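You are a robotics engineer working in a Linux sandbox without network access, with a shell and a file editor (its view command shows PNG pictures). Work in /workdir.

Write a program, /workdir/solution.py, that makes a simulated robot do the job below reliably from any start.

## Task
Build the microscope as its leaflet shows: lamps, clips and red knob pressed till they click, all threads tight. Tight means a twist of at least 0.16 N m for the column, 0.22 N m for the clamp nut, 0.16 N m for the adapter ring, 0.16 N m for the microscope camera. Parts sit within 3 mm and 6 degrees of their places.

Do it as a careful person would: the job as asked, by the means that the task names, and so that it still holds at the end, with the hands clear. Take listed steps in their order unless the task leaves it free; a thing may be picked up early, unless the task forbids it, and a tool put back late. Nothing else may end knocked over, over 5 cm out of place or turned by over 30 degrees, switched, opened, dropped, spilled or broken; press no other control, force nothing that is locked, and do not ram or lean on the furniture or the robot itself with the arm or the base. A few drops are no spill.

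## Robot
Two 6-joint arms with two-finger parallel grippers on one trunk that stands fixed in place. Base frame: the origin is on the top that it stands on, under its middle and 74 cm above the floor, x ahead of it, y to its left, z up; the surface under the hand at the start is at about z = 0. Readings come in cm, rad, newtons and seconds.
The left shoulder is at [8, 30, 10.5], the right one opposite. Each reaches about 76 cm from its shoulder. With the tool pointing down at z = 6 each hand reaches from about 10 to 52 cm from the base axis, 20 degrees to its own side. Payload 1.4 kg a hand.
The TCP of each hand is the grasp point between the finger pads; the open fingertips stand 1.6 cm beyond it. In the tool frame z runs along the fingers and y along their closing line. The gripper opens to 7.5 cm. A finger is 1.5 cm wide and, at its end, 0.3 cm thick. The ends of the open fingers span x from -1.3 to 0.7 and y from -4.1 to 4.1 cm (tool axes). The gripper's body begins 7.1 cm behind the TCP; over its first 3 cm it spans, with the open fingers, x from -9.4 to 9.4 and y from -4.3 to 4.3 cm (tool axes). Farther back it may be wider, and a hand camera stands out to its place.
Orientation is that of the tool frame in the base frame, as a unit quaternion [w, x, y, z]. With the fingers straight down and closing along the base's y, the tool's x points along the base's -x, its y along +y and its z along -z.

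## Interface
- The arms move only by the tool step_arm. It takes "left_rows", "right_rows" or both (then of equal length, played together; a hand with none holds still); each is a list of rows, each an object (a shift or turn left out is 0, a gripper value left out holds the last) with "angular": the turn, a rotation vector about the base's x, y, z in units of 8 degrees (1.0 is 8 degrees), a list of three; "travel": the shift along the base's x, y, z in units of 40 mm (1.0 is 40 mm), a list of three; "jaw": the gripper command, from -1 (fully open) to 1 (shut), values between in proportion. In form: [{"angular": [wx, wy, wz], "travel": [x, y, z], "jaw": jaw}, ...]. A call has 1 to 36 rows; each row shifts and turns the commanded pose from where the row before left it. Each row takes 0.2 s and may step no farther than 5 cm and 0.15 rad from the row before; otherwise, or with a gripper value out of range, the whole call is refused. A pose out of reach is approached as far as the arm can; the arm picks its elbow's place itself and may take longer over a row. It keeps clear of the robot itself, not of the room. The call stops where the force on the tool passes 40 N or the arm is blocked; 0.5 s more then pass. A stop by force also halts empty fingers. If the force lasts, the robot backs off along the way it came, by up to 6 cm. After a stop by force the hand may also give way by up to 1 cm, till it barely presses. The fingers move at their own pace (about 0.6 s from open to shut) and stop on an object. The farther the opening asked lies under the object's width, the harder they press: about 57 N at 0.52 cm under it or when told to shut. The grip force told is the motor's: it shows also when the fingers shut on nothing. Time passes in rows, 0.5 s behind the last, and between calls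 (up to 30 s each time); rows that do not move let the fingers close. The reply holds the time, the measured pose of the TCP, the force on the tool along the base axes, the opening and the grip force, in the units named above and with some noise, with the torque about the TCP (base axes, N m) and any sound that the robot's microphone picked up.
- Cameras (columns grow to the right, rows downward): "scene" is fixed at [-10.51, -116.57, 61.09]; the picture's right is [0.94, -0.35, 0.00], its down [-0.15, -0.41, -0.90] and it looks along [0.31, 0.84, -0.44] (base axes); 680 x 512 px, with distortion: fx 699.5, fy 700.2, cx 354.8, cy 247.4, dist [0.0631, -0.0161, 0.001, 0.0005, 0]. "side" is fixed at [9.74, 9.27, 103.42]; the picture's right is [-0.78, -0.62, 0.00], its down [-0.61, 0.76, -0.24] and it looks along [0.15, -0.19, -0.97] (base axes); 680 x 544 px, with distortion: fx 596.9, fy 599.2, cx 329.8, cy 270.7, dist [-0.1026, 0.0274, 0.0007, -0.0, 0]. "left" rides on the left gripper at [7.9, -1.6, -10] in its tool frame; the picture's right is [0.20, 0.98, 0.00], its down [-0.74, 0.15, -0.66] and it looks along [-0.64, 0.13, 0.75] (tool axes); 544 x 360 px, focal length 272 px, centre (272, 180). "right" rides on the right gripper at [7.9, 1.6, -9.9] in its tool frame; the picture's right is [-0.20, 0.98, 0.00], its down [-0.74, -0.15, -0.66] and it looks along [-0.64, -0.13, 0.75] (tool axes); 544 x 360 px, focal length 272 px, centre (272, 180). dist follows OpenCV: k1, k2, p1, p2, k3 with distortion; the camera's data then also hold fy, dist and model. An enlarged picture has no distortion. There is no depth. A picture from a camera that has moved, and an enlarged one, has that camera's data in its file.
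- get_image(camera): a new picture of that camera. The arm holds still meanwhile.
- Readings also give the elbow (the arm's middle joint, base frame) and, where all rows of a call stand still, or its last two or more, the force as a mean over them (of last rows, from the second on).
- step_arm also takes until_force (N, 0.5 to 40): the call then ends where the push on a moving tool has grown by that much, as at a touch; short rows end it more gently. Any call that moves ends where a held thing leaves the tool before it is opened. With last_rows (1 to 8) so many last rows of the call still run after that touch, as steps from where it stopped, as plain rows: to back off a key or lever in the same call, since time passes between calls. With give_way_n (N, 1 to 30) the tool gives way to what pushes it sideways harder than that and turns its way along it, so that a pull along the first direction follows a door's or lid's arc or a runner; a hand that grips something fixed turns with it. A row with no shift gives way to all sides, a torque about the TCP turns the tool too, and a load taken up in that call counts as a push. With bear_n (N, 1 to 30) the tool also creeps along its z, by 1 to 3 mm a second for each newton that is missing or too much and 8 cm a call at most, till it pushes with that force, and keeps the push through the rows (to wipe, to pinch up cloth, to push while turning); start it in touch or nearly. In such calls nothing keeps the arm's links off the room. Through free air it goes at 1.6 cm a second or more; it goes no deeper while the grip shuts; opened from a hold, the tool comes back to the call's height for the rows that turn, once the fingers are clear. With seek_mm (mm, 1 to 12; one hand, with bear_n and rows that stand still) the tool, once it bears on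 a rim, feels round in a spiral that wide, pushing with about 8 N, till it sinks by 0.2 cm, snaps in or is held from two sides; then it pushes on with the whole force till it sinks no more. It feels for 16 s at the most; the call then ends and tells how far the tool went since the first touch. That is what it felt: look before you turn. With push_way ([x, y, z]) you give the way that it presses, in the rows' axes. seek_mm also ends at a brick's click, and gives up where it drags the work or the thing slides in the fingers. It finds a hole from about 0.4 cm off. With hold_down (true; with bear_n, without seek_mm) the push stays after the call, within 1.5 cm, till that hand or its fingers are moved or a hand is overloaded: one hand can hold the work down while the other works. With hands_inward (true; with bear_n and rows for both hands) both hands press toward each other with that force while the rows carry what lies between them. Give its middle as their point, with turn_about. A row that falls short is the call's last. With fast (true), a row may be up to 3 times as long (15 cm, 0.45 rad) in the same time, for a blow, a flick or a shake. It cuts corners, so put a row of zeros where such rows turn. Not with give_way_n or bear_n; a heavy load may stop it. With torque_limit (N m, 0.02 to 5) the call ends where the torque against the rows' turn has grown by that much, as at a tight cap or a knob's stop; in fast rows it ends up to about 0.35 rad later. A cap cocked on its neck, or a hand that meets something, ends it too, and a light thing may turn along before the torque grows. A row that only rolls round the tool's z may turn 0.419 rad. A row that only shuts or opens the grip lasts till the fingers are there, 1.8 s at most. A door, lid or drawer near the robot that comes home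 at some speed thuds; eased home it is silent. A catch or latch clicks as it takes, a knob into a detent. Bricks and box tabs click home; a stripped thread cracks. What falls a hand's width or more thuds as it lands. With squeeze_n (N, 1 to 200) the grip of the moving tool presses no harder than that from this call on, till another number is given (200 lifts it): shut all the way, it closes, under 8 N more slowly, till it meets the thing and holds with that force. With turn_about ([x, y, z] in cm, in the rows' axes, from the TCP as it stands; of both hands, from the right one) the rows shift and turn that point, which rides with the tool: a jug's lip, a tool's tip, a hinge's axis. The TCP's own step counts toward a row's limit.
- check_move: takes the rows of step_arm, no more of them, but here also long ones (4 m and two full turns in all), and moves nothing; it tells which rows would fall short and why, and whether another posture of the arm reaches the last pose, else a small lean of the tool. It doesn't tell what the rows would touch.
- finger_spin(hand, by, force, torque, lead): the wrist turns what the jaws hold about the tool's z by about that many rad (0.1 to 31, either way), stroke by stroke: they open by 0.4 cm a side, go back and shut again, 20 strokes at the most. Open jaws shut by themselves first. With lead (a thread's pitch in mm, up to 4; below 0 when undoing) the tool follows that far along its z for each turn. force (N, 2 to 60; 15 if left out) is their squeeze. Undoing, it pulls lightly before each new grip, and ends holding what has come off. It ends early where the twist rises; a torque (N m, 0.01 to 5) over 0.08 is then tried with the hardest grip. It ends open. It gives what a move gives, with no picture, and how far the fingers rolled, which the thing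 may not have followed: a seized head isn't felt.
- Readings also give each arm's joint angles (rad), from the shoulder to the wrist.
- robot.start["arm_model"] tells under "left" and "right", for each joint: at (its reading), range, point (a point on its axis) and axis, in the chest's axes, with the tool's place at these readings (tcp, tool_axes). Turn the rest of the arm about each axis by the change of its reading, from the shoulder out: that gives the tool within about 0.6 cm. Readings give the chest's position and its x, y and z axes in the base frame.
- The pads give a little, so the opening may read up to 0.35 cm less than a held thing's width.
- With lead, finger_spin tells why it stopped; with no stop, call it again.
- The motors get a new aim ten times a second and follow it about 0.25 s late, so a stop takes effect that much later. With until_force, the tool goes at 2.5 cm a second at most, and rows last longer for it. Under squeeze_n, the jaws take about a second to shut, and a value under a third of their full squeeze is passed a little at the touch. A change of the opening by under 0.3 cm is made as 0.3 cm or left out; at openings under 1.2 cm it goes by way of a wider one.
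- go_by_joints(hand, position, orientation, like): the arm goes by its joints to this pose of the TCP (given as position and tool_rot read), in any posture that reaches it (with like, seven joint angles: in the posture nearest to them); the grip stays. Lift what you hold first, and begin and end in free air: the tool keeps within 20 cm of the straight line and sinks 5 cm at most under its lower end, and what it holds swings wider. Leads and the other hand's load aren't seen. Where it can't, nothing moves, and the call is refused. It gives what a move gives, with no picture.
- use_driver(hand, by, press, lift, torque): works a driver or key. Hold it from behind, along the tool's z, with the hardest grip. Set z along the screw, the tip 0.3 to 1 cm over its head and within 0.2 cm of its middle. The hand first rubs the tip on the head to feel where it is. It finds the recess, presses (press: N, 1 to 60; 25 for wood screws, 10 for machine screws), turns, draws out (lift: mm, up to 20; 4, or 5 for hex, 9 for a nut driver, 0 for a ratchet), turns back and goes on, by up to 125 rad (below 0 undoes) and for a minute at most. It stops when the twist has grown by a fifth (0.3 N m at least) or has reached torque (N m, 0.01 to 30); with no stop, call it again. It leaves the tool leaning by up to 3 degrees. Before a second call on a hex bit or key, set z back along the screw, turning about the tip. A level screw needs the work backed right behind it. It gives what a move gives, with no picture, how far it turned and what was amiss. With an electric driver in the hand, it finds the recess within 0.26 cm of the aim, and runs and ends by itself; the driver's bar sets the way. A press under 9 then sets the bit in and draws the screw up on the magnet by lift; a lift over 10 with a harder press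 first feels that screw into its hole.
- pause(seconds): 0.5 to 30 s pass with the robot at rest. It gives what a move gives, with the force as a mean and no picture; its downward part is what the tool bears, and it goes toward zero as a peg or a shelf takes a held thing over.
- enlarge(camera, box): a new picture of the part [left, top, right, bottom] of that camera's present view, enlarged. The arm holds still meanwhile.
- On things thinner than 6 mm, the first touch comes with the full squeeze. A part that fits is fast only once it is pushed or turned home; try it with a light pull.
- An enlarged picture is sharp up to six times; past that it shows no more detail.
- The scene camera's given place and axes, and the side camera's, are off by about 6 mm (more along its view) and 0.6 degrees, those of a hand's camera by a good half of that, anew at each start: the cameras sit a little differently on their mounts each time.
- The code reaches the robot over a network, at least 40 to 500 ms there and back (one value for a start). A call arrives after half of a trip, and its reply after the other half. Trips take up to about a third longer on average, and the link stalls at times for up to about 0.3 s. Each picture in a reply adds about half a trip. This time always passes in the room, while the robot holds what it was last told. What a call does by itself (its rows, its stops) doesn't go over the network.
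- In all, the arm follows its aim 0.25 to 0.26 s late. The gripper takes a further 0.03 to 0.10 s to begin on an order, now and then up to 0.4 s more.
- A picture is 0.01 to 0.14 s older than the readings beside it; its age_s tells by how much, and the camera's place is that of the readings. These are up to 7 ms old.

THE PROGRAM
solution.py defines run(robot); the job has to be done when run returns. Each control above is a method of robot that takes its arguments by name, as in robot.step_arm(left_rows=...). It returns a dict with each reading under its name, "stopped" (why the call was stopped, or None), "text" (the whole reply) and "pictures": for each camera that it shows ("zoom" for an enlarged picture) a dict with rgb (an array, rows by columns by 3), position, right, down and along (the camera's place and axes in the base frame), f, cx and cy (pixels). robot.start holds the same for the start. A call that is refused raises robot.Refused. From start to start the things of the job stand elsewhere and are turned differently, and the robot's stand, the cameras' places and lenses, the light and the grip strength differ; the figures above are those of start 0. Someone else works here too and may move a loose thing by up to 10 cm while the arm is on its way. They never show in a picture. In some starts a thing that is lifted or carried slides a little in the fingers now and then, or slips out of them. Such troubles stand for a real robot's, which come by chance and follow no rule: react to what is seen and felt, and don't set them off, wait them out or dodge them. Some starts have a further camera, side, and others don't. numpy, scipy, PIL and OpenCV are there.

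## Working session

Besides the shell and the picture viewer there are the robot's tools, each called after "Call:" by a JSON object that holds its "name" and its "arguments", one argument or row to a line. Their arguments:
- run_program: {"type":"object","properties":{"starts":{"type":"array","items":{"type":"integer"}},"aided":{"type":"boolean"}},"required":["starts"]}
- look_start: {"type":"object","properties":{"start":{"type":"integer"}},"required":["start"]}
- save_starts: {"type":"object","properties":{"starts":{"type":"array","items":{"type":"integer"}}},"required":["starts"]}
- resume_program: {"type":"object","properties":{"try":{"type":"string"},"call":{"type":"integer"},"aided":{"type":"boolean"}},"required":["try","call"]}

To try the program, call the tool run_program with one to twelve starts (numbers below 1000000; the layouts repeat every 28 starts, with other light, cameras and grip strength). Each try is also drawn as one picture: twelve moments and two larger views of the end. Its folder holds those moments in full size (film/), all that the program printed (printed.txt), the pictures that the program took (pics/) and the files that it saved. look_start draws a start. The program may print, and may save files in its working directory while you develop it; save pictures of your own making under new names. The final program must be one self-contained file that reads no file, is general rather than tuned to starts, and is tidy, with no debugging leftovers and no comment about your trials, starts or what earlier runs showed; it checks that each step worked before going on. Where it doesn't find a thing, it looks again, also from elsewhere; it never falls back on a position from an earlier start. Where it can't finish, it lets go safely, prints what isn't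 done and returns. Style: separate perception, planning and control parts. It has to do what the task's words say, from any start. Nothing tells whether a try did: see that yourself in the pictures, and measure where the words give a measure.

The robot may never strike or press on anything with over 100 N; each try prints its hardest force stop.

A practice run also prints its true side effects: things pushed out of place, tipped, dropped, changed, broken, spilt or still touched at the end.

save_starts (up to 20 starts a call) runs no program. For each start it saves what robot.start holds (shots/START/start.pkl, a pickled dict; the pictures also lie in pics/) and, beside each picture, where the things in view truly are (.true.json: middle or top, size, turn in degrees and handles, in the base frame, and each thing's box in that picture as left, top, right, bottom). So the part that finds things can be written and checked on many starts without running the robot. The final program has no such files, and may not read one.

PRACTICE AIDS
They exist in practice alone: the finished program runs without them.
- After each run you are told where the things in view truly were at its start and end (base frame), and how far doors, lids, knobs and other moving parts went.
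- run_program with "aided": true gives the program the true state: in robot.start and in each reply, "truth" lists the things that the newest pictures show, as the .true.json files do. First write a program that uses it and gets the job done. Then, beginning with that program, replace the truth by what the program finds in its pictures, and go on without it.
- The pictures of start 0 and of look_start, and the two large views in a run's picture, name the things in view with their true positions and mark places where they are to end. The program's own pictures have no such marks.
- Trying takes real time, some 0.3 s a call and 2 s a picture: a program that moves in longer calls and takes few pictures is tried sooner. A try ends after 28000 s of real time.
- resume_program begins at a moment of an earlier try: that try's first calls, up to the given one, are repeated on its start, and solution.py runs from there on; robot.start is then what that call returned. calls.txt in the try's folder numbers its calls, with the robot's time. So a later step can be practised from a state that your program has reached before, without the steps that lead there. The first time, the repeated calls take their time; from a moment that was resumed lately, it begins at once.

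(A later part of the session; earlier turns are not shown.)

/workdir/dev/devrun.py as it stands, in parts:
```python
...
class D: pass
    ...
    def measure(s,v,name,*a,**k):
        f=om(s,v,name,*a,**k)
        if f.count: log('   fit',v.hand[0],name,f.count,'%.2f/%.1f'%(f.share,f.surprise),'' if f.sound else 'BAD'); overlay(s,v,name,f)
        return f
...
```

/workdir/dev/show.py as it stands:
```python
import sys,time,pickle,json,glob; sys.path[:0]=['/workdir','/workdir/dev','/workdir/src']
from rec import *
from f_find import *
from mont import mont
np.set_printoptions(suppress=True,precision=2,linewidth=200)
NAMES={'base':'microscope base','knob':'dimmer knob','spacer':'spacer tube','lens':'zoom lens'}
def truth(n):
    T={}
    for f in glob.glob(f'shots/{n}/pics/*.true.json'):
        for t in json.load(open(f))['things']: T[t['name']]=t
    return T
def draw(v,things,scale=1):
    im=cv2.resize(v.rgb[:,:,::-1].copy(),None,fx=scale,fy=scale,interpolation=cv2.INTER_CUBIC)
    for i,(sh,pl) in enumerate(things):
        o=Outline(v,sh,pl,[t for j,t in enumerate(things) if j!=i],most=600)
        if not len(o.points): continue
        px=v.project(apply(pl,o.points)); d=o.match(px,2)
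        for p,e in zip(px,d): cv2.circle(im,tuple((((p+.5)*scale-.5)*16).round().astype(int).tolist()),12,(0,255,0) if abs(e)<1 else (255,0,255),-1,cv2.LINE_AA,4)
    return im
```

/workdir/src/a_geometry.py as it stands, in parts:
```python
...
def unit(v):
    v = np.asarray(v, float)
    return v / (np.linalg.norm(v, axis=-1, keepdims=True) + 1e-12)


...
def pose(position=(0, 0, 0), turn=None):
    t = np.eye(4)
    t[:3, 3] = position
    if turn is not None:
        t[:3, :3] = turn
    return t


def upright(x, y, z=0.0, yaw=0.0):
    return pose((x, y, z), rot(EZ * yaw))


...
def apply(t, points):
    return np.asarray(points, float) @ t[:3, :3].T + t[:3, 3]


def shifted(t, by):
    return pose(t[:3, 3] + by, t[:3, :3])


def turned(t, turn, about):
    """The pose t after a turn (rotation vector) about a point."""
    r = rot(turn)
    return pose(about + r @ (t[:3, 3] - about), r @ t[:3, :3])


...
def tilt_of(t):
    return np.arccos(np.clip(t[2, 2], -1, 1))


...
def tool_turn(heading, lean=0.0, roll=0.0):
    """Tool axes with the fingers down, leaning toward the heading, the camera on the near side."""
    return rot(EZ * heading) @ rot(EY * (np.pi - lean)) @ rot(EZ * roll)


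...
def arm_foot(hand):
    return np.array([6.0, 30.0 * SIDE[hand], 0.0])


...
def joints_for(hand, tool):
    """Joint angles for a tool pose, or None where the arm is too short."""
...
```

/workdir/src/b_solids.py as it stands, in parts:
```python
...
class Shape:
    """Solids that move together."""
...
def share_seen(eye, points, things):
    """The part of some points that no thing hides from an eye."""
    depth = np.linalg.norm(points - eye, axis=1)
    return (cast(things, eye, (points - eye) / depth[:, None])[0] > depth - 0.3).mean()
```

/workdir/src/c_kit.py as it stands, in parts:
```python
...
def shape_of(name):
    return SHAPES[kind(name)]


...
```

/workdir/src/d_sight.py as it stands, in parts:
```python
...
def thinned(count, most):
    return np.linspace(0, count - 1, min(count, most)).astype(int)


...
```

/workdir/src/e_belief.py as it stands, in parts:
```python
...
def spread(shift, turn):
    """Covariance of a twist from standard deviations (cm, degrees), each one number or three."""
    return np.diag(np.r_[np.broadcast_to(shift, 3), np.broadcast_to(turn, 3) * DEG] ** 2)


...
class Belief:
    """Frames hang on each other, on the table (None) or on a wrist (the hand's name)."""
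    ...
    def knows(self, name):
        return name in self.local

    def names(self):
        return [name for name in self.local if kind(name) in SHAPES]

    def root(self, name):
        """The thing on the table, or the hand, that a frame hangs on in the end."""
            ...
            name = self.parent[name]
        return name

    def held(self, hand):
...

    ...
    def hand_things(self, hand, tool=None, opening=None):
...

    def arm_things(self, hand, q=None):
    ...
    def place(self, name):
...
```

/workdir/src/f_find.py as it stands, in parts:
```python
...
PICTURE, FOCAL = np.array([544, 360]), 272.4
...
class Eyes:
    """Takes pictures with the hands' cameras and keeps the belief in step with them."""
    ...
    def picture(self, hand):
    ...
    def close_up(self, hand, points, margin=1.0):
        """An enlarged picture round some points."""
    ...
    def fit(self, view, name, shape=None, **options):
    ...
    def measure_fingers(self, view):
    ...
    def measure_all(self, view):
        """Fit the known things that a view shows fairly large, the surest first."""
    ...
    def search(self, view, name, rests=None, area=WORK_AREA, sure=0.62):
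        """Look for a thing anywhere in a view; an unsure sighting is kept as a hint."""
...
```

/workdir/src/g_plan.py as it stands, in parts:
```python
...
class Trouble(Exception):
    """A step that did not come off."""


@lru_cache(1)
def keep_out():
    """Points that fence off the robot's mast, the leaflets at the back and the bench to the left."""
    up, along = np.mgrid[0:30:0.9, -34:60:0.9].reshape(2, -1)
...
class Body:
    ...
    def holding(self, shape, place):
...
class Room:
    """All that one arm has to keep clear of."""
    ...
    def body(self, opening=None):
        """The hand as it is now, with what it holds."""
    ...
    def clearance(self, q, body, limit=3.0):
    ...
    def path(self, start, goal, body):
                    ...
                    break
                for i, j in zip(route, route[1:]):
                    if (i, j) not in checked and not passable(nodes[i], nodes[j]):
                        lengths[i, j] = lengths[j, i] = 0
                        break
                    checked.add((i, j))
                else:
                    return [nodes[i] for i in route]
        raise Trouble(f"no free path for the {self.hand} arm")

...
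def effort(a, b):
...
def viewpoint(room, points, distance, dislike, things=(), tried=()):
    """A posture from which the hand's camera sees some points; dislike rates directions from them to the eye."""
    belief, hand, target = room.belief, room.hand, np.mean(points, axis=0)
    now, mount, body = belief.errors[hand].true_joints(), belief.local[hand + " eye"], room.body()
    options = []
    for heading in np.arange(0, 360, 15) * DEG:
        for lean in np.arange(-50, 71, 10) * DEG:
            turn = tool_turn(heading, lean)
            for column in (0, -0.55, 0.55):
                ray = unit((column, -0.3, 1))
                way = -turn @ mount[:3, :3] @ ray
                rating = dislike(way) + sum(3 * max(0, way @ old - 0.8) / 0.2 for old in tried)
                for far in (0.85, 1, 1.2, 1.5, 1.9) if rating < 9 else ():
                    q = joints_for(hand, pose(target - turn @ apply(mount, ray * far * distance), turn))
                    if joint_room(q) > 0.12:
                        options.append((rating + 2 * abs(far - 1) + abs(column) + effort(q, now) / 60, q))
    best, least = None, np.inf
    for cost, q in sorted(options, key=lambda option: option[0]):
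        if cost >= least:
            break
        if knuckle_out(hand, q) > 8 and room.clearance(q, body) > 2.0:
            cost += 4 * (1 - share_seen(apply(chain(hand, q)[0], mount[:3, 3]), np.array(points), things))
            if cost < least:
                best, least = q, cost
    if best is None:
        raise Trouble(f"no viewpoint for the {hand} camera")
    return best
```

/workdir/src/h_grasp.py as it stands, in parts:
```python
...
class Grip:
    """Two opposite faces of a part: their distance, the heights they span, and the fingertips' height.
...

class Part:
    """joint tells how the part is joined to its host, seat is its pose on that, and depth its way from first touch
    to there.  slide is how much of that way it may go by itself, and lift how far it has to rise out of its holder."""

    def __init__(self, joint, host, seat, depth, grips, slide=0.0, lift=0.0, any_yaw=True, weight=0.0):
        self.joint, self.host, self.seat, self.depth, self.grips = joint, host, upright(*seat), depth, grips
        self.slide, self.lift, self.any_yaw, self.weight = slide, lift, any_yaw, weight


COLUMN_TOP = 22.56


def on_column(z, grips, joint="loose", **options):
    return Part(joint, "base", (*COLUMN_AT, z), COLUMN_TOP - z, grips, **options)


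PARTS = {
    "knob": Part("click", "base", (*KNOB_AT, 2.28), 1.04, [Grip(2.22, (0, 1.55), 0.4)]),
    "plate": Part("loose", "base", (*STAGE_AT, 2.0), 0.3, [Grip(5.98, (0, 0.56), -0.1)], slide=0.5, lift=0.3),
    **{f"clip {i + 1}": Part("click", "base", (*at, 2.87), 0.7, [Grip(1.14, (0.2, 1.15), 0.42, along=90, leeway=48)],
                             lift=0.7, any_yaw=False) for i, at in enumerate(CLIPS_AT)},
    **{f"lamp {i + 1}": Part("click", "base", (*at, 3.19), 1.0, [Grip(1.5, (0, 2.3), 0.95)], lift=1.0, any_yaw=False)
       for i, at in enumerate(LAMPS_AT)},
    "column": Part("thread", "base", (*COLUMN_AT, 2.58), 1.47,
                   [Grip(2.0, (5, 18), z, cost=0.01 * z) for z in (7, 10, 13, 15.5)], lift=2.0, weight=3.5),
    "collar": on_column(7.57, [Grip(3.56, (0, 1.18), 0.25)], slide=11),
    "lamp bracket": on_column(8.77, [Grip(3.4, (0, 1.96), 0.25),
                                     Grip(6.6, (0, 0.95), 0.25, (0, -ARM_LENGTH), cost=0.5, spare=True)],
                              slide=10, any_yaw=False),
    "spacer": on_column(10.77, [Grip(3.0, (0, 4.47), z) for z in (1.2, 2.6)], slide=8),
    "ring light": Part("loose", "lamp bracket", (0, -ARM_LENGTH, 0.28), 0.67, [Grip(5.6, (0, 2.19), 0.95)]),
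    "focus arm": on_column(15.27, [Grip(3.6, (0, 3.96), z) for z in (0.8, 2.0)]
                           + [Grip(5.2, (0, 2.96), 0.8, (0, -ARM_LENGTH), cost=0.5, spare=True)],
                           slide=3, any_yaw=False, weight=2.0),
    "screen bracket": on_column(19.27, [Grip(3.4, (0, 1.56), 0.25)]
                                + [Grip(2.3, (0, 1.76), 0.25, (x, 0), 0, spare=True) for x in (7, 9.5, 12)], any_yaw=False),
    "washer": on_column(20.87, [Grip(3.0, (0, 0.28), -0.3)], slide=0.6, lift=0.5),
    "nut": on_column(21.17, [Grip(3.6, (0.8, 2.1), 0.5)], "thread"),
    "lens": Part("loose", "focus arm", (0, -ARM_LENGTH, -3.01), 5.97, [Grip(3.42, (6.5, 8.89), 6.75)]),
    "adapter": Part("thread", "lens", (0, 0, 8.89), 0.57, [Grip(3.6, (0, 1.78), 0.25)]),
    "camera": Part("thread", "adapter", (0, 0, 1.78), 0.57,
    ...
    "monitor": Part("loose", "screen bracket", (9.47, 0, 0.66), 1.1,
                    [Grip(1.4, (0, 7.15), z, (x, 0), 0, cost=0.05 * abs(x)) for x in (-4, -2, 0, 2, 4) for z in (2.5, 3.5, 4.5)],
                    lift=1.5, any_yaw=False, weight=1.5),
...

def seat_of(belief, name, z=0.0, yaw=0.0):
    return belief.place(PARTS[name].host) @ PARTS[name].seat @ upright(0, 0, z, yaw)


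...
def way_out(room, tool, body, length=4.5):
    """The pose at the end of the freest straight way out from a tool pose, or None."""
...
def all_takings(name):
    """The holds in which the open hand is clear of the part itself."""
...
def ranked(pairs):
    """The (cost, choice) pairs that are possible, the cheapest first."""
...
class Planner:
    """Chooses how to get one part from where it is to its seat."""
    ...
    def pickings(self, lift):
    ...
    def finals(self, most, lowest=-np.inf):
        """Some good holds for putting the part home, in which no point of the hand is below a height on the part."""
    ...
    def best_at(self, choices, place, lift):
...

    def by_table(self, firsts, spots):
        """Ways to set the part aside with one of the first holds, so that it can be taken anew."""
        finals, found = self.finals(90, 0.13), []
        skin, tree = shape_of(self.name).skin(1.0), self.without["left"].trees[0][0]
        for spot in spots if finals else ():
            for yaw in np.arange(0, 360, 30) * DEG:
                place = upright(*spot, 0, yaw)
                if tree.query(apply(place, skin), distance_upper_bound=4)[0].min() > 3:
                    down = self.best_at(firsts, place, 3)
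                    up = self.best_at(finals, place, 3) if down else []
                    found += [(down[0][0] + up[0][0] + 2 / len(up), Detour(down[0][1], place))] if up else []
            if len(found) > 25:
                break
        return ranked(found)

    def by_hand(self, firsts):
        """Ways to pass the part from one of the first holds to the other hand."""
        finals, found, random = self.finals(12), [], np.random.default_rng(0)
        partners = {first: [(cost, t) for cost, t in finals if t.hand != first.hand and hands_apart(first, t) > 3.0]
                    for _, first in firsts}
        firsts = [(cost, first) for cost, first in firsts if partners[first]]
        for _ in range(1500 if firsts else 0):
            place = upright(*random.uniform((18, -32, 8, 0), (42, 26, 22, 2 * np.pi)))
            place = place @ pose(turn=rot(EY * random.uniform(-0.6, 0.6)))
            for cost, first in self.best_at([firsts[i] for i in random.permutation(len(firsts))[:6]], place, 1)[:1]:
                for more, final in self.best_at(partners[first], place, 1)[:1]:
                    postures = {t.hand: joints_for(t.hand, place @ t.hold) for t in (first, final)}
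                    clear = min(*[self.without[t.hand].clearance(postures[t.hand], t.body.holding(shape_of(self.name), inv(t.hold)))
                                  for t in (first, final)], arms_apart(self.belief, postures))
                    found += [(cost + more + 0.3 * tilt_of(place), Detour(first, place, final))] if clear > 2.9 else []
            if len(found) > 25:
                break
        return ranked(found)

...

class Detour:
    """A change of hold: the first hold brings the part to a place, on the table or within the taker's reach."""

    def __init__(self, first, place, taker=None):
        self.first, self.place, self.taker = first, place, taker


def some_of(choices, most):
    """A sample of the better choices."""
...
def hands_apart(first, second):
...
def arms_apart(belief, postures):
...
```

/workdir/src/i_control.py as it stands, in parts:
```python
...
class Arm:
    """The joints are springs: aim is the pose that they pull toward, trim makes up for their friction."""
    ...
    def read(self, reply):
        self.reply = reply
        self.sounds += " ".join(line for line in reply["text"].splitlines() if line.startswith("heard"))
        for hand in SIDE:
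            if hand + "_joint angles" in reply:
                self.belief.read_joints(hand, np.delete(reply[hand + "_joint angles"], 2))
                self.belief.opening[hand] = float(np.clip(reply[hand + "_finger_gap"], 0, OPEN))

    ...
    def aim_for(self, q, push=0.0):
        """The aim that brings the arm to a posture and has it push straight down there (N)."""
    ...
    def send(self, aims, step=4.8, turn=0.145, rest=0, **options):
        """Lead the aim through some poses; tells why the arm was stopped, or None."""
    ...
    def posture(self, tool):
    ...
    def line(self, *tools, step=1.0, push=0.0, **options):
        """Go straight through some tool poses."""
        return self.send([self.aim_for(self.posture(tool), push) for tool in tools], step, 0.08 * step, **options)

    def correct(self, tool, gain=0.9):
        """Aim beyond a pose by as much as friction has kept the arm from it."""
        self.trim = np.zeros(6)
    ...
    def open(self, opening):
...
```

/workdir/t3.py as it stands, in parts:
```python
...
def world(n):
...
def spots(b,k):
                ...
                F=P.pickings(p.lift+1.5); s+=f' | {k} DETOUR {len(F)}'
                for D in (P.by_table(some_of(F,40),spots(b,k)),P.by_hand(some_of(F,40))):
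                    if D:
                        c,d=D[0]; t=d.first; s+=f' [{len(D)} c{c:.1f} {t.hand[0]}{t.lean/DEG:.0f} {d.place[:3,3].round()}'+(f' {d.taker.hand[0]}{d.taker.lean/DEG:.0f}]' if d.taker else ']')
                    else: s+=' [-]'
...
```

```bash
cd /workdir && cat > t10.py <<'EOF'
from t3 import *
from collections import Counter
k=sys.argv[1]
for n in map(int,sys.argv[2:]):
    b=world(n)
    for kk,p in PARTS.items():
        if kk==k: break
        b.put(kk,p.seat,spread(.1,1),p.host)
    P=Planner(b,k); F=some_of(P.pickings(3),40); fin=P.finals(12); d=lambda t:f'{t.hand[0]}{t.grip.at[0]}/{t.grip.tip}/{t.heading/DEG:.0f}/{t.lean/DEG:.0f}'
    print('finals',[d(t)+' %.1f'%c for c,t in fin])
    print('firsts',[d(t)+' %.1f'%max([hands_apart(t,u) for c,u in fin if u.hand!=t.hand]+[-9]) for c,t in F])
EOF
python t10.py monitor 0; python t10.py 'screen bracket' 0
```

```text
finals ['l-4/2.5/0/63 0.2', 'l-4/3.5/0/63 0.2', 'l-4/3.5/0/70 0.2', 'l-4/4.5/0/70 0.2', 'l-4/4.5/0/77 0.2', 'l-2/3.5/0/70 0.2', 'l-2/4.5/0/70 0.2', 'l-4/4.5/0/84 0.2', 'l-2/3.5/0/77 0.3', 'l-2/2.5/0/70 0.3', 'l-4/2.5/0/70 0.4', 'l-2/3.5/0/84 1.4']
firsts ['r0/3.5/0/21 -0.7', 'r0/2.5/0/14 -0.7', 'r0/2.5/0/28 -0.4', 'r2/2.5/0/21 -0.6', 'r2/3.5/0/14 -0.7', 'r-2/3.5/0/14 -0.6', 'r2/4.5/0/7 -0.4', 'r2/2.5/0/7 -0.4', 'r-2/3.5/0/7 -0.7', 'r0/3.5/0/-7 0.3', 'r4/2.5/0/14 -0.4', 'r-2/2.5/0/0 -0.8', 'r2/4.5/0/35 -0.7', 'r4/4.5/0/28 -0.4', 'r4/3.5/0/28 -0.4', 'r-4/3.5/0/28 -1.0', 'r-4/2.5/0/28 -1.4', 'r2/4.5/0/42 -0.6', 'r-4/3.5/0/0 -0.3', 'r-2/4.5/0/-7 0.0', 'r0/2.5/0/35 -0.3', 'r4/4.5/0/42 -0.5', 'r0/4.5/180/-21 -1.7', 'r-4/4.5/0/42 -1.2', 'r-4/2.5/0/42 -1.8', 'r0/2.5/0/-14 0.8', 'r-4/3.5/180/0 -1.5', 'r-2/4.5/0/56 -1.6', 'r-2/4.5/180/-21 -1.7', 'r-2/3.5/180/-21 -2.5', 'r0/4.5/180/-35 -2.3',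 'r0/4.5/180/-7 -1.4', 'r-2/4.5/180/0 -1.4', 'r0/3.5/0/-14 1.5', 'r-4/2.5/180/-21 -2.3', 'r-4/4.5/180/7 -1.3', 'r-4/4.5/180/-28 -2.5', 'r2/4.5/180/-21 -1.4', 'r-2/4.5/180/-42 -1.6', 'r0/4.5/180/-42 -1.8']
finals ['l0/0.25/24/84 0.4', 'l0/0.25/0/84 0.4', 'l0/0.25/12/77 0.4', 'l0/0.25/0/70 0.4', 'l0/0.25/348/70 0.4', 'l0/0.25/12/63 0.5', 'r0/0.25/156/63 0.5', 'l0/0.25/36/56 0.5', 'l0/0.25/336/77 0.5', 'r0/0.25/144/42 0.5', 'l0/0.25/12/49 0.5', 'r0/0.25/144/35 1.0']
firsts ['l12/0.25/0/7 -1.0', 'l12/0.25/0/14 -0.4', 'l9.5/0.25/0/7 -0.7', 'l9.5/0.25/0/14 -1.2', 'l7/0.25/0/7 -1.3', 'l7/0.25/0/14 -1.6', 'l7/0.25/180/7 -2.5', 'l9.5/0.25/0/21 -1.3', 'l7/0.25/180/14 -2.0', 'l9.5/0.25/180/0 -2.5', 'l7/0.25/0/21 -1.9', 'l12/0.25/180/0 -1.2', 'l12/0.25/180/14 -0.8', 'l9.5/0.25/180/21 -1.2', 'l9.5/0.25/0/-7 -0.2', 'l7/0.25/180/-7 -2.4', 'l9.5/0.25/180/-7 -2.5', 'l0/0.25/36/28 -1.5', 'l12/0.25/0/-14 -0.8', 'l7/0.25/0/-14 -0.8', 'l0/0.25/168/28 -1.9', 'l9.5/0.25/0/28 -1.6', 'l9.5/0.25/0/-21 -0.3', 'l7/0.25/0/-21 -0.4', 'l0/0.25/144/35 -0.4', 'l0/0.25/144/28 -2.0', 'r7/0.25/180/42 5.0', 'l0/0.25/0/14 -1.6', 'l9.5/0.25/180/28 -0.5', 'l12/0.25/180/-14 -2.6', 'l0/0.25/36/-7 -1.9', 'l9.5/0.25/0/35 -2.3', 'l7/0.25/0/35 -2.3', 'l9.5/0.25/0/-28 -0.6', 'l0/0.25/156/42 -1.8', 'l12/0.25/0/42 -2.2', 'l7/0.25/180/35 -1.4', 'l0/0.25/336/-21 -1.6', 'l9.5/0.25/0/-35 0.2', 'l7/0.25/180/42 -0.7']
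```

```bash
cd /workdir && python - <<'EOF'
p='src/h_grasp.py'; s=open(p).read()
s=s.replace("cost=0.05 * abs(x)) for x in (-4, -2, 0, 2, 4) for z in (2.5, 3.5, 4.5)]","cost=0.05 * abs(x)) for x in (-4.3, -2, 2, 4.3) for z in (2.5, 3.5, 4.5, 5.4)]")
s=s.replace("hands_apart(first, t) > 3.0]","hands_apart(first, t) > 2.4]").replace("if clear > 2.9 else []","if clear > 2.0 else []")
s=s.replace('''        firsts = [(cost, first) for cost, first in firsts if partners[first]]
''','''        firsts = [(cost, first) for cost, first in firsts if partners[first]]
        print(len(firsts),end=' ')
''')
s=s.replace("finals, found = self.finals(90, 0.13), []","firsts, finals, found = some_of(firsts, 40), self.finals(90, 0.13), []")
s=s.replace("random.uniform((18, -32, 8, 0), (42, 26, 22, 2 * np.pi))","random.uniform((16, -32, 6, 0), (42, 26, 18, 2 * np.pi))")
open(p,'w').write(s)
s=open('t3.py').read()
s=s.replace("(P.by_table(some_of(F,40),spots(b,k)),P.by_hand(some_of(F,40)))","(P.by_table(F,spots(b,k)),P.by_hand(F))").replace("{d.place[:3,3].round()}","{d.place[:3,3].round().astype(int)}")
open('t3.py','w').write(s)
EOF
(python t3.py 0 1 2 3 4 5 26 27 monitor > v/a.txt &  python t3.py 6 7 8 9 10 11 25 15 monitor > v/b.txt; wait); cat v/a.txt v/b.txt | sed 's/ bracket//g; s/| monitor DETOUR//'
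```

```text
0: | monitor 1 l70 c1.4
0 1:  246 [30 c3.2 r-7 [ 24 -26   0]] [-] 5s
64 2:  348 [26 c4.7 r21 [32  6  0]] [25 c2.8 r21 [ 18 -12   8] l77] 10s
29 3:  327 [26 c2.6 r21 [ 40 -26   0]] [22 c3.1 r21 [17  3 14] l77] 10s
49 4:  341 [26 c4.6 r21 [ 16 -10   0]] [26 c2.8 r21 [ 25 -11   9] l84] 10s
8 5:  251 [26 c2.5 r21 [ 24 -22   0]] [2 c3.5 r-7 [ 25 -25   6] l77] 8s
3 26:  265 [26 c5.1 r7 [ 24 -22   0]] [26 c3.6 r14 [16  1  8] l70] 8s
32 27:  291 [27 c2.7 r14 [16 -2  0]] [9 c3.1 r21 [ 17 -11  12] l77] 9s
7 6:  280 [27 c3.3 r7 [ 28 -22   0]] [19 c3.5 r7 [ 18 -12   8] l84] 12s
0 7:  231 [27 c2.8 r21 [ 20 -30   0]] [-] 6s
12 8:  268 [28 c3.2 r7 [ 28 -22   0]] [26 c3.2 r21 [16  2  7] l84] 7s
42 9:  347 [28 c2.5 r21 [ 28 -22   0]] [10 c3.1 r21 [17  8 10] l77] 8s
31 10:  311 [27 c3.8 r7 [ 24 -22   0]] [26 c3.1 r14 [18 -4 11] l84] 9s
9 11:  281 [26 c3.1 r21 [ 20 -30   0]] [26 c3.5 r14 [19  0 13] l77] 9s
0 25:  230 [-] [-] 3s
13 15:  243 [27 c3.4 r21 [ 40 -30   0]] [6 c3.4 r-7 [16 -7 11] l77] 10s
```

```bash
cd /workdir && cp src/j_job.py dev/old_j_job.txt && python - <<'EOF'
p='src/h_grasp.py'; s=open(p).read()
a=s.index('class Part:'); b=s.index('def seat_of(')
s=s[:a]+'''class Part:
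    """joint tells how the part is joined to its host, and seat is its pose on that.

    Heights over the seat: depth is where it first meets the host, and rest where it stops before it is pressed or
    screwed; from slide it may go the rest of the way by itself.  The first lead of its way down is a loose fit.
    lift is how far it has to rise out of its holder, and play how far its yaw may be off (None: any yaw will do)."""

    def __init__(self, joint, host, seat, depth, grips, rest=0.0, slide=0.0, lead=0.0, lift=0.0, play=None, weight=0.0):
        self.joint, self.host, self.seat, self.depth, self.grips = joint, host, upright(*seat), depth, grips
        self.rest, self.slide, self.lead, self.lift, self.weight = rest, slide, lead, lift, weight
        self.any_yaw, self.play = play is None, np.inf if play is None else play * DEG


def on_stud(z, grips, joint="loose", **options):
    return Part(joint, "base", (*COLUMN_AT, z), 22.56 - z, grips, **options)


def on_shaft(z, grips, **options):
    return on_stud(z, grips, lead=1.7, **options)


def far_ring(width, height, tip):
    return Grip(width, (0, height), tip, (0, -ARM_LENGTH), cost=0.5, spare=True)


PARTS = {
    "knob": Part("click", "base", (*KNOB_AT, 2.28), 1.04, [Grip(2.22, (0, 1.55), 0.4)], rest=0.24),
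    "plate": Part("loose", "base", (*STAGE_AT, 2.0), 0.5, [Grip(5.98, (0, 0.56), -0.1), Grip(5.98, (0, 0.56), 0.25, cost=2)],
                  slide=0.5, lift=0.3),
    **{f"clip {i + 1}": Part("click", "base", (*at, 2.87), 0.7, [Grip(1.14, (0.2, 1.15), 0.42, along=90, leeway=48)],
                             rest=0.1, lift=0.7, play=3) for i, at in enumerate(CLIPS_AT)},
    **{f"lamp {i + 1}": Part("click", "base", (*at, 3.19), 1.0, [Grip(1.5, (0, 2.3), 0.95)], rest=0.2, lift=1.0, play=3)
       for i, at in enumerate(LAMPS_AT)},
    "column": Part("thread", "base", (*COLUMN_AT, 2.58), 1.47,
                   [Grip(2.0, (5, 18), z, cost=0.01 * z) for z in (7, 10, 13, 15.5)], rest=0.6, lift=2.0, weight=3.5),
    "collar": on_shaft(7.57, [Grip(3.56, (0, 1.18), 0.25)], slide=11),
    "lamp bracket": on_shaft(8.77, [Grip(3.4, (0, 1.96), 0.25), far_ring(6.6, 0.95, 0.25)], slide=10, play=0.8),
    "spacer": on_shaft(10.77, [Grip(3.0, (0, 4.47), z) for z in (1.2, 2.6)], slide=8),
    "ring light": Part("loose", "lamp bracket", (0, -ARM_LENGTH, 0.28), 0.67, [Grip(5.6, (0, 2.19), 0.95)]),
    "focus arm": on_shaft(15.27, [Grip(3.6, (0, 3.96), z) for z in (0.8, 2.0)] + [far_ring(5.2, 2.96, 0.8)],
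                          slide=3, play=0.8, weight=2.0),
    "screen bracket": on_shaft(19.27, [Grip(3.4, (0, 1.56), 0.25)]
                               + [Grip(2.3, (0, 1.76), 0.25, (x, 0), 0, spare=True) for x in (7, 9.5, 12)], play=0.8),
    "washer": on_stud(20.87, [Grip(3.0, (0, 0.28), -0.3)], slide=0.6, lift=0.5),
    "nut": on_stud(21.17, [Grip(3.6, (0.8, 2.1), 0.5)], "thread", rest=0.6),
    "lens": Part("loose", "focus arm", (0, -ARM_LENGTH, -3.01), 5.97, [Grip(3.42, (6.5, 8.89), 6.75)], weight=2.0),
    "adapter": Part("thread", "lens", (0, 0, 8.89), 0.57, [Grip(3.6, (0, 1.78), 0.25)], rest=0.35),
    "camera": Part("thread", "adapter", (0, 0, 1.78), 0.57,
                   [Grip(4.64, (0.95, 4.18), z, along=a) for a in (0, 90) for z in (1.2, 2.2)], rest=0.35),
    "monitor": Part("loose", "screen bracket", (9.47, 0, 0.66), 1.1,
                    [Grip(1.4, (0, 7.15), z, (x, 0), 0, cost=0.05 * abs(x))
                     for x in (-4.3, -2, 2, 4.3) for z in (2.5, 3.5, 4.5, 5.4)], lift=1.5, play=3, weight=1.5),
}


'''+s[b:]
s=s.replace("        print(len(firsts),end=' ')\n","")
a=s.index('    def by_table(self'); b=s.index('class Detour:')
s=s[:a]+'''    def partners(self, first, finals):
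        return [(cost, t) for cost, t in finals if t.hand != first.hand and hands_apart(first, t) > 2.4]

    def by_table(self, firsts, seconds, spots):
        """Ways to set the part aside with one of the first holds, so that it can be taken with one of the second."""
        firsts, found = some_of(firsts, 40), []
        skin, tree = shape_of(self.name).skin(1.0), self.without["left"].trees[0][0]
        for spot in spots if seconds else ():
            for yaw in np.arange(0, 360, 30) * DEG:
                place = upright(*spot, 0, yaw)
                if tree.query(apply(place, skin), distance_upper_bound=4)[0].min() > 3:
                    down = self.best_at(firsts, place, 3)
                    up = self.best_at(seconds, place, 3) if down else []
                    found += [(down[0][0] + up[0][0] + 2 / len(up), Detour(down[0][1], place))] if up else []
            if len(found) > 25:
                break
        return found

    def by_hand(self, firsts):
        """Ways to pass the part from one of the first holds to the other hand."""
        finals, found, random = self.finals(12), [], np.random.default_rng(0)
        partners = {first: self.partners(first, finals) for _, first in firsts}
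        firsts = [(cost, first) for cost, first in firsts if partners[first]]
        for _ in range(2000 if firsts else 0):
            place = upright(*random.uniform((16, -32, 6, 0), (42, 26, 18, 2 * np.pi)))
            place = place @ pose(turn=rot(EY * random.uniform(-0.6, 0.6)))
            for cost, first in self.best_at([firsts[i] for i in random.permutation(len(firsts))[:6]], place, 1)[:1]:
                for more, final in self.best_at(partners[first], place, 1)[:1]:
                    postures = {t.hand: joints_for(t.hand, place @ t.hold) for t in (first, final)}
                    bodies = {t.hand: t.body.holding(shape_of(self.name), inv(t.hold)) for t in (first, final)}
                    if min(arms_apart(self.belief, postures),
                           *[self.without[hand].clearance(postures[hand], bodies[hand]) for hand in SIDE]) > 2.0:
                        found.append((cost + more + 0.3 * tilt_of(place), Detour(first, place, final)))
            if len(found) > 25:
                break
        return found

    def detours(self, firsts, spots):
        """Ways to get from one of the first holds to a final one, if need be by table and then from hand to hand."""
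        found = self.by_table(firsts, self.finals(90, 0.13), spots) + self.by_hand(firsts)
        if not found:
            finals = self.finals(6)
            givers = [(0.0, t) for t in all_takings(self.name) if abs(t.lean - 0.2) < 0.5 and self.partners(t, finals)]
            found = self.by_table(firsts, [givers[i] for i in thinned(len(givers), 90)], spots)
        return ranked(found)


'''+s[b:]
open(p,'w').write(s)

p='src/i_control.py'; s=open(p).read()
s=s.replace('''        """Go straight through some tool poses."""
        return self.send([self.aim_for(self.posture(tool), push) for tool in tools], step, 0.08 * step, **options)
''','''        """Go straight through some tool poses."""
        stopped = self.send([self.aim_for(self.posture(tool), push) for tool in tools], step, 0.08 * step, **options)
        if stopped:
            raise Trouble(f"the {self.hand} hand was stopped: {stopped}")
''')
s=s.replace('''        self.sounds += " ".join(line for line in reply["text"].splitlines() if line.startswith("heard"))''','''        self.sounds += "".join(line[6:] for line in reply["text"].splitlines() if line.startswith("heard:"))''')
open(p,'w').write(s)
EOF
cat > src/j_crew.py <<'EOF'
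from i_control import *

# =====================================================================================
# Control, part 2: the two arms together, getting about and looking.
# =====================================================================================

UNSURVEYED = [(Shape(box((11, 50), (-55, 36), (0, 9.7), BLACK), box((31, 50), (-43, -22), (9, 21), BLACK)), np.eye(4))]
SURVEY = (("left", (33, -9), 1.0), ("left", (38, 12), 1.0), ("left", (20, 8), 1.0), ("left", (22, 26), 1.0),
          ("left", (30, -8), 0.6), ("right", (33, -13), 1.0), ("right", (32, -27), 1.0), ("right", (34, -42), 1.0))
SHOW = np.array([1, 1, 1, 57.3, 57.3, 57.3])


def log(*words):
    pass


def rest_pose(hand):
    return pose(arm_foot(hand) + (19, 5 * SIDE[hand], 21), tool_turn(15 * DEG * SIDE[hand], 24 * DEG))


def points_of(name, place, heights=(-np.inf, np.inf)):
    """Some points on a part, between two heights on it."""
    skin = shape_of(name).skin(1.0)
    skin = skin[(skin[:, 2] > heights[0]) & (skin[:, 2] < heights[1])]
    return apply(place, skin[thinned(len(skin), 60)])


class Crew:
    def __init__(self, robot, belief=None):
        self.belief = belief or Belief()
        self.eyes = Eyes(robot, self.belief)
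        self.arms = {hand: Arm(robot, self.belief, hand) for hand in SIDE}
        self.unseen, self.swept, self.busy = UNSURVEYED, [], set()

    def room(self, hand, **options):
        return Room(self.belief, hand, extra=self.unseen, **options)

    def may_move(self, hand):
        return hand not in self.busy and not self.belief.held(hand)

    def rise(self, arm):
        """Up from the start pose, straight at first, leaning out as the wrist needs it."""
        tool = arm.tool
        across = np.cross(EZ, unit((tool[:3, 3] - arm_foot(arm.hand)) * (1, 1, 0)))
        stages = [(tool[2, 3] + 2.5, 3), (18, 13)] + [(25.5, 29)] * (arm.hand == "right")
        raised = [(shifted(tool, EZ * (z - tool[2, 3])), lean) for z, lean in stages]
        arm.line(*[turned(t, -across * lean * DEG, t[:3, 3]) for t, lean in raised], step=1.5)

    def park(self, hand):
        self.arms[hand].go(joints_for(hand, rest_pose(hand)), self.room(hand))

    def go(self, hand, q, later=()):
        """Move one arm, and first the other one out of its way, also for the tool poses that come later."""
        arm, other = self.arms[hand], OTHER[hand]
        stops = [q] + [arm.posture(tool) for tool in later]
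        if self.may_move(other) and any(arms_apart(self.belief, {hand: s, other: None}) < 4.5 for s in stops):
            self.park(other)
        try:
            arm.go(q, self.room(hand))
        except NoWay:
            if self.may_move(other):
                self.park(other)
            arm.go(q, self.room(hand))

    def keep_free(self, hand, tools):
        """Keep the other arm out of the space that this one is about to use."""
        arm = self.arms[hand]
        self.swept = [thing for tool in tools for thing in self.belief.arm_things(hand, arm.posture(tool))]

    def withdraw(self, hand):
        """Draw a hand straight away from whatever it is close to."""
        arm, room = self.arms[hand], self.room(hand, apart=0.5)
        if room.clearance(arm.joints, room.body()) < 1.2:
            away = way_out(room, arm.tool, room.body())
            arm.line(shifted(arm.tool, -2.5 * arm.tool[:3, 2]) if away is None else away)

    # ---------------------------------------------------------------- finding things

    def look_round(self, hand, sure=0.62):
        view = self.eyes.picture(hand)
        self.eyes.measure_fingers(view)
        self.eyes.measure_all(view)
        for name in ON_TABLE:
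            if not self.belief.knows(name) and (name == "base" or self.belief.knows("base")):
                if self.eyes.search(view, name, sure=sure - 0.15 * (name == "tray")) and name == "tray":
                    self.eyes.measure_all(view)

    def survey(self):
        for arm in self.arms.values():
            self.rise(arm)
        for hand, spot, steepness in SURVEY:
            self.go(hand, viewpoint(self.room(hand), [(*spot, 0)], 30, lambda way: 4 * abs(steepness - way[2])))
            self.look_round(hand)
        for attempt in range(3):
            for name in ON_TABLE:
                if not self.belief.knows(name) and name in self.eyes.hints:
                    spot = self.eyes.hints.pop(name)[1]
                    hand = "left" if spot[1] > -5 else "right"
                    log("hint", name, spot)
                    self.go(hand, viewpoint(self.room(hand), [spot], 20 + shape_of(name).reach,
                                            lambda way: 4 * abs(1 - 0.15 * attempt - way[2])))
                    self.look_round(hand, 0.55)
        self.unseen = []

    def find(self, name):
        raise Trouble(f"the {name} is not to be found")

    # ---------------------------------------------------------------- measuring things

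    def inspect(self, hand, name, points):
        """Measure a thing in a picture enlarged round some points, and first the parts in place that show there."""
        belief, view = self.belief, self.eyes.close_up(hand, points)
        for other in belief.names():
            if other != name and belief.root(other) == "base":
                self.eyes.measure(view, other, 0.6)
        return self.eyes.measure(view, name, 0.55).sound

    def sees(self, hand, name, points):
        """The share of some points on a part that a hand's camera sees from where it is."""
        belief = self.belief
        eye, local = belief.place(hand + " eye")[:3, 3], apply(inv(belief.place(hand + " eye")), points)
        inside = (np.abs(FOCAL * local[:, :2]) < PICTURE / 2 * local[:, 2:]).all(1) & (local[:, 2] < 32)
        things = belief.things([name]) + belief.hand_things(hand) + belief.arm_things(OTHER[hand])
        return inside.mean() * share_seen(eye, points, things)

    def watch(self, hand, name, points, tried=(), height=0.4):
        """Bring a hand's camera to where it sees some points across the other camera's line of sight."""
        belief = self.belief
        first = unit(belief.place(OTHER[hand] + " eye")[:3, 3] - np.mean(points, axis=0))
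        things = belief.things([name]) + belief.arm_things(OTHER[hand])
        room = self.room(hand, swept=self.swept, apart=4.0)
        q = viewpoint(room, points, 20, lambda way: 3 * (way @ first) ** 2 + 2 * abs(way[2] - height), things, tried)
        if effort(q, self.arms[hand].joints) > 3:
            self.arms[hand].go(q, self.room(hand))
            self.eyes.measure_all(self.eyes.picture(hand))
        return unit(belief.place(hand + " eye")[:3, 3] - np.mean(points, axis=0))
EOF
python - <<'EOF'
p='/workdir/src/g_plan.py'; s=open(p).read()
s=s.replace('''    """A step that did not come off."""
''','''    """A step that did not come off."""


class NoWay(Trouble):
    """A move that can't be planned."""
''')
s=s.replace('raise Trouble(f"no free path','raise NoWay(f"no free path').replace('raise Trouble(f"no viewpoint','raise NoWay(f"no viewpoint')
open(p,'w').write(s)
EOF
git -C /workdir status >/dev/null 2>&1 || (cd /workdir && git init -q 2>/dev/null && printf 'runs/\nshots/\nv/\npics/\nstart0/\n__pycache__/\n' > .gitignore && git add -A >/dev/null && git -c user.name=me -c user.email=me@x commit -qm wip && echo committed)
```

```text
(no output)
```

```bash
cd /workdir && ls -la src dev && wc -l src/*.py
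```

```text
dev:
total 116984
drwxr-xr-x 3 agent agent      4096 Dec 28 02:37 .
drwxr-xr-x 9 agent agent      4096 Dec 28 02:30 ..
-rw-r--r-- 1 agent agent     72652 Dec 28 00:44 D.pkl
-rw-r--r-- 1 agent agent 119623304 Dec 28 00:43 Z.pkl
drwxr-xr-x 2 agent agent      4096 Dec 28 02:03 __pycache__
-rw-r--r-- 1 agent agent      3315 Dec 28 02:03 devrun.py
-rw-r--r-- 1 agent agent      1077 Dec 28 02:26 drift.py
-rw-r--r-- 1 agent agent      1169 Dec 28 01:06 fake.py
-rw-r--r-- 1 agent agent      3359 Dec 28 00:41 fitdev.py
-rw-r--r-- 1 agent agent       664 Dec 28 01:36 lg.py
-rw-r--r-- 1 agent agent      1811 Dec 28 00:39 meas.py
-rw-r--r-- 1 agent agent       485 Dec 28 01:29 off.py
-rw-r--r-- 1 agent agent     15315 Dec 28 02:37 old_j_job.txt
-rw-r--r-- 1 agent agent       930 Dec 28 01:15 ov.py
-rw-r--r-- 1 agent agent      5833 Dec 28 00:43 pm.py
-rw-r--r-- 1 agent agent      1271 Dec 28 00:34 rec.py
-rw-r--r-- 1 agent agent      3719 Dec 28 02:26 shapefit.py
-rw-r--r-- 1 agent agent       975 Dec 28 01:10 show.py
-rw-r--r-- 1 agent agent      1238 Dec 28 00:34 simple.py
-rw-r--r-- 1 agent agent       972 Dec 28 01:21 txt.py

src:
total 136
drwxr-xr-x 3 agent agent  4096 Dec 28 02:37 .
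drwxr-xr-x 9 agent agent  4096 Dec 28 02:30 ..
drwxr-xr-x 2 agent agent  4096 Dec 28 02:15 __pycache__
-rw-r--r-- 1 agent agent  6243 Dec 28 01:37 a_geometry.py
-rw-r--r-- 1 agent agent 11457 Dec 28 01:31 b_solids.py
-rw-r--r-- 1 agent agent  7914 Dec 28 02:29 c_kit.py
-rw-r--r-- 1 agent agent 11103 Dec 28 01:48 d_sight.py
-rw-r--r-- 1 agent agent  6977 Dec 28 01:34 e_belief.py
-rw-r--r-- 1 agent agent 11612 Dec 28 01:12 f_find.py
-rw-r--r-- 1 agent agent  9896 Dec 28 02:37 g_plan.py
-rw-r--r-- 1 agent agent 17458 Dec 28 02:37 h_grasp.py
-rw-r--r-- 1 agent agent  7688 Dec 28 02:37 i_control.py
-rw-r--r-- 1 agent agent  6696 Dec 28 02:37 j_crew.py
-rw-r--r-- 1 agent agent 15315 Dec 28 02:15 j_job.py
   189 src/a_geometry.py
   228 src/b_solids.py
   142 src/c_kit.py
   187 src/d_sight.py
   166 src/e_belief.py
   211 src/f_find.py
   198 src/g_plan.py
   324 src/h_grasp.py
   168 src/i_control.py
   136 src/j_crew.py
   314 src/j_job.py
  2263 total
```

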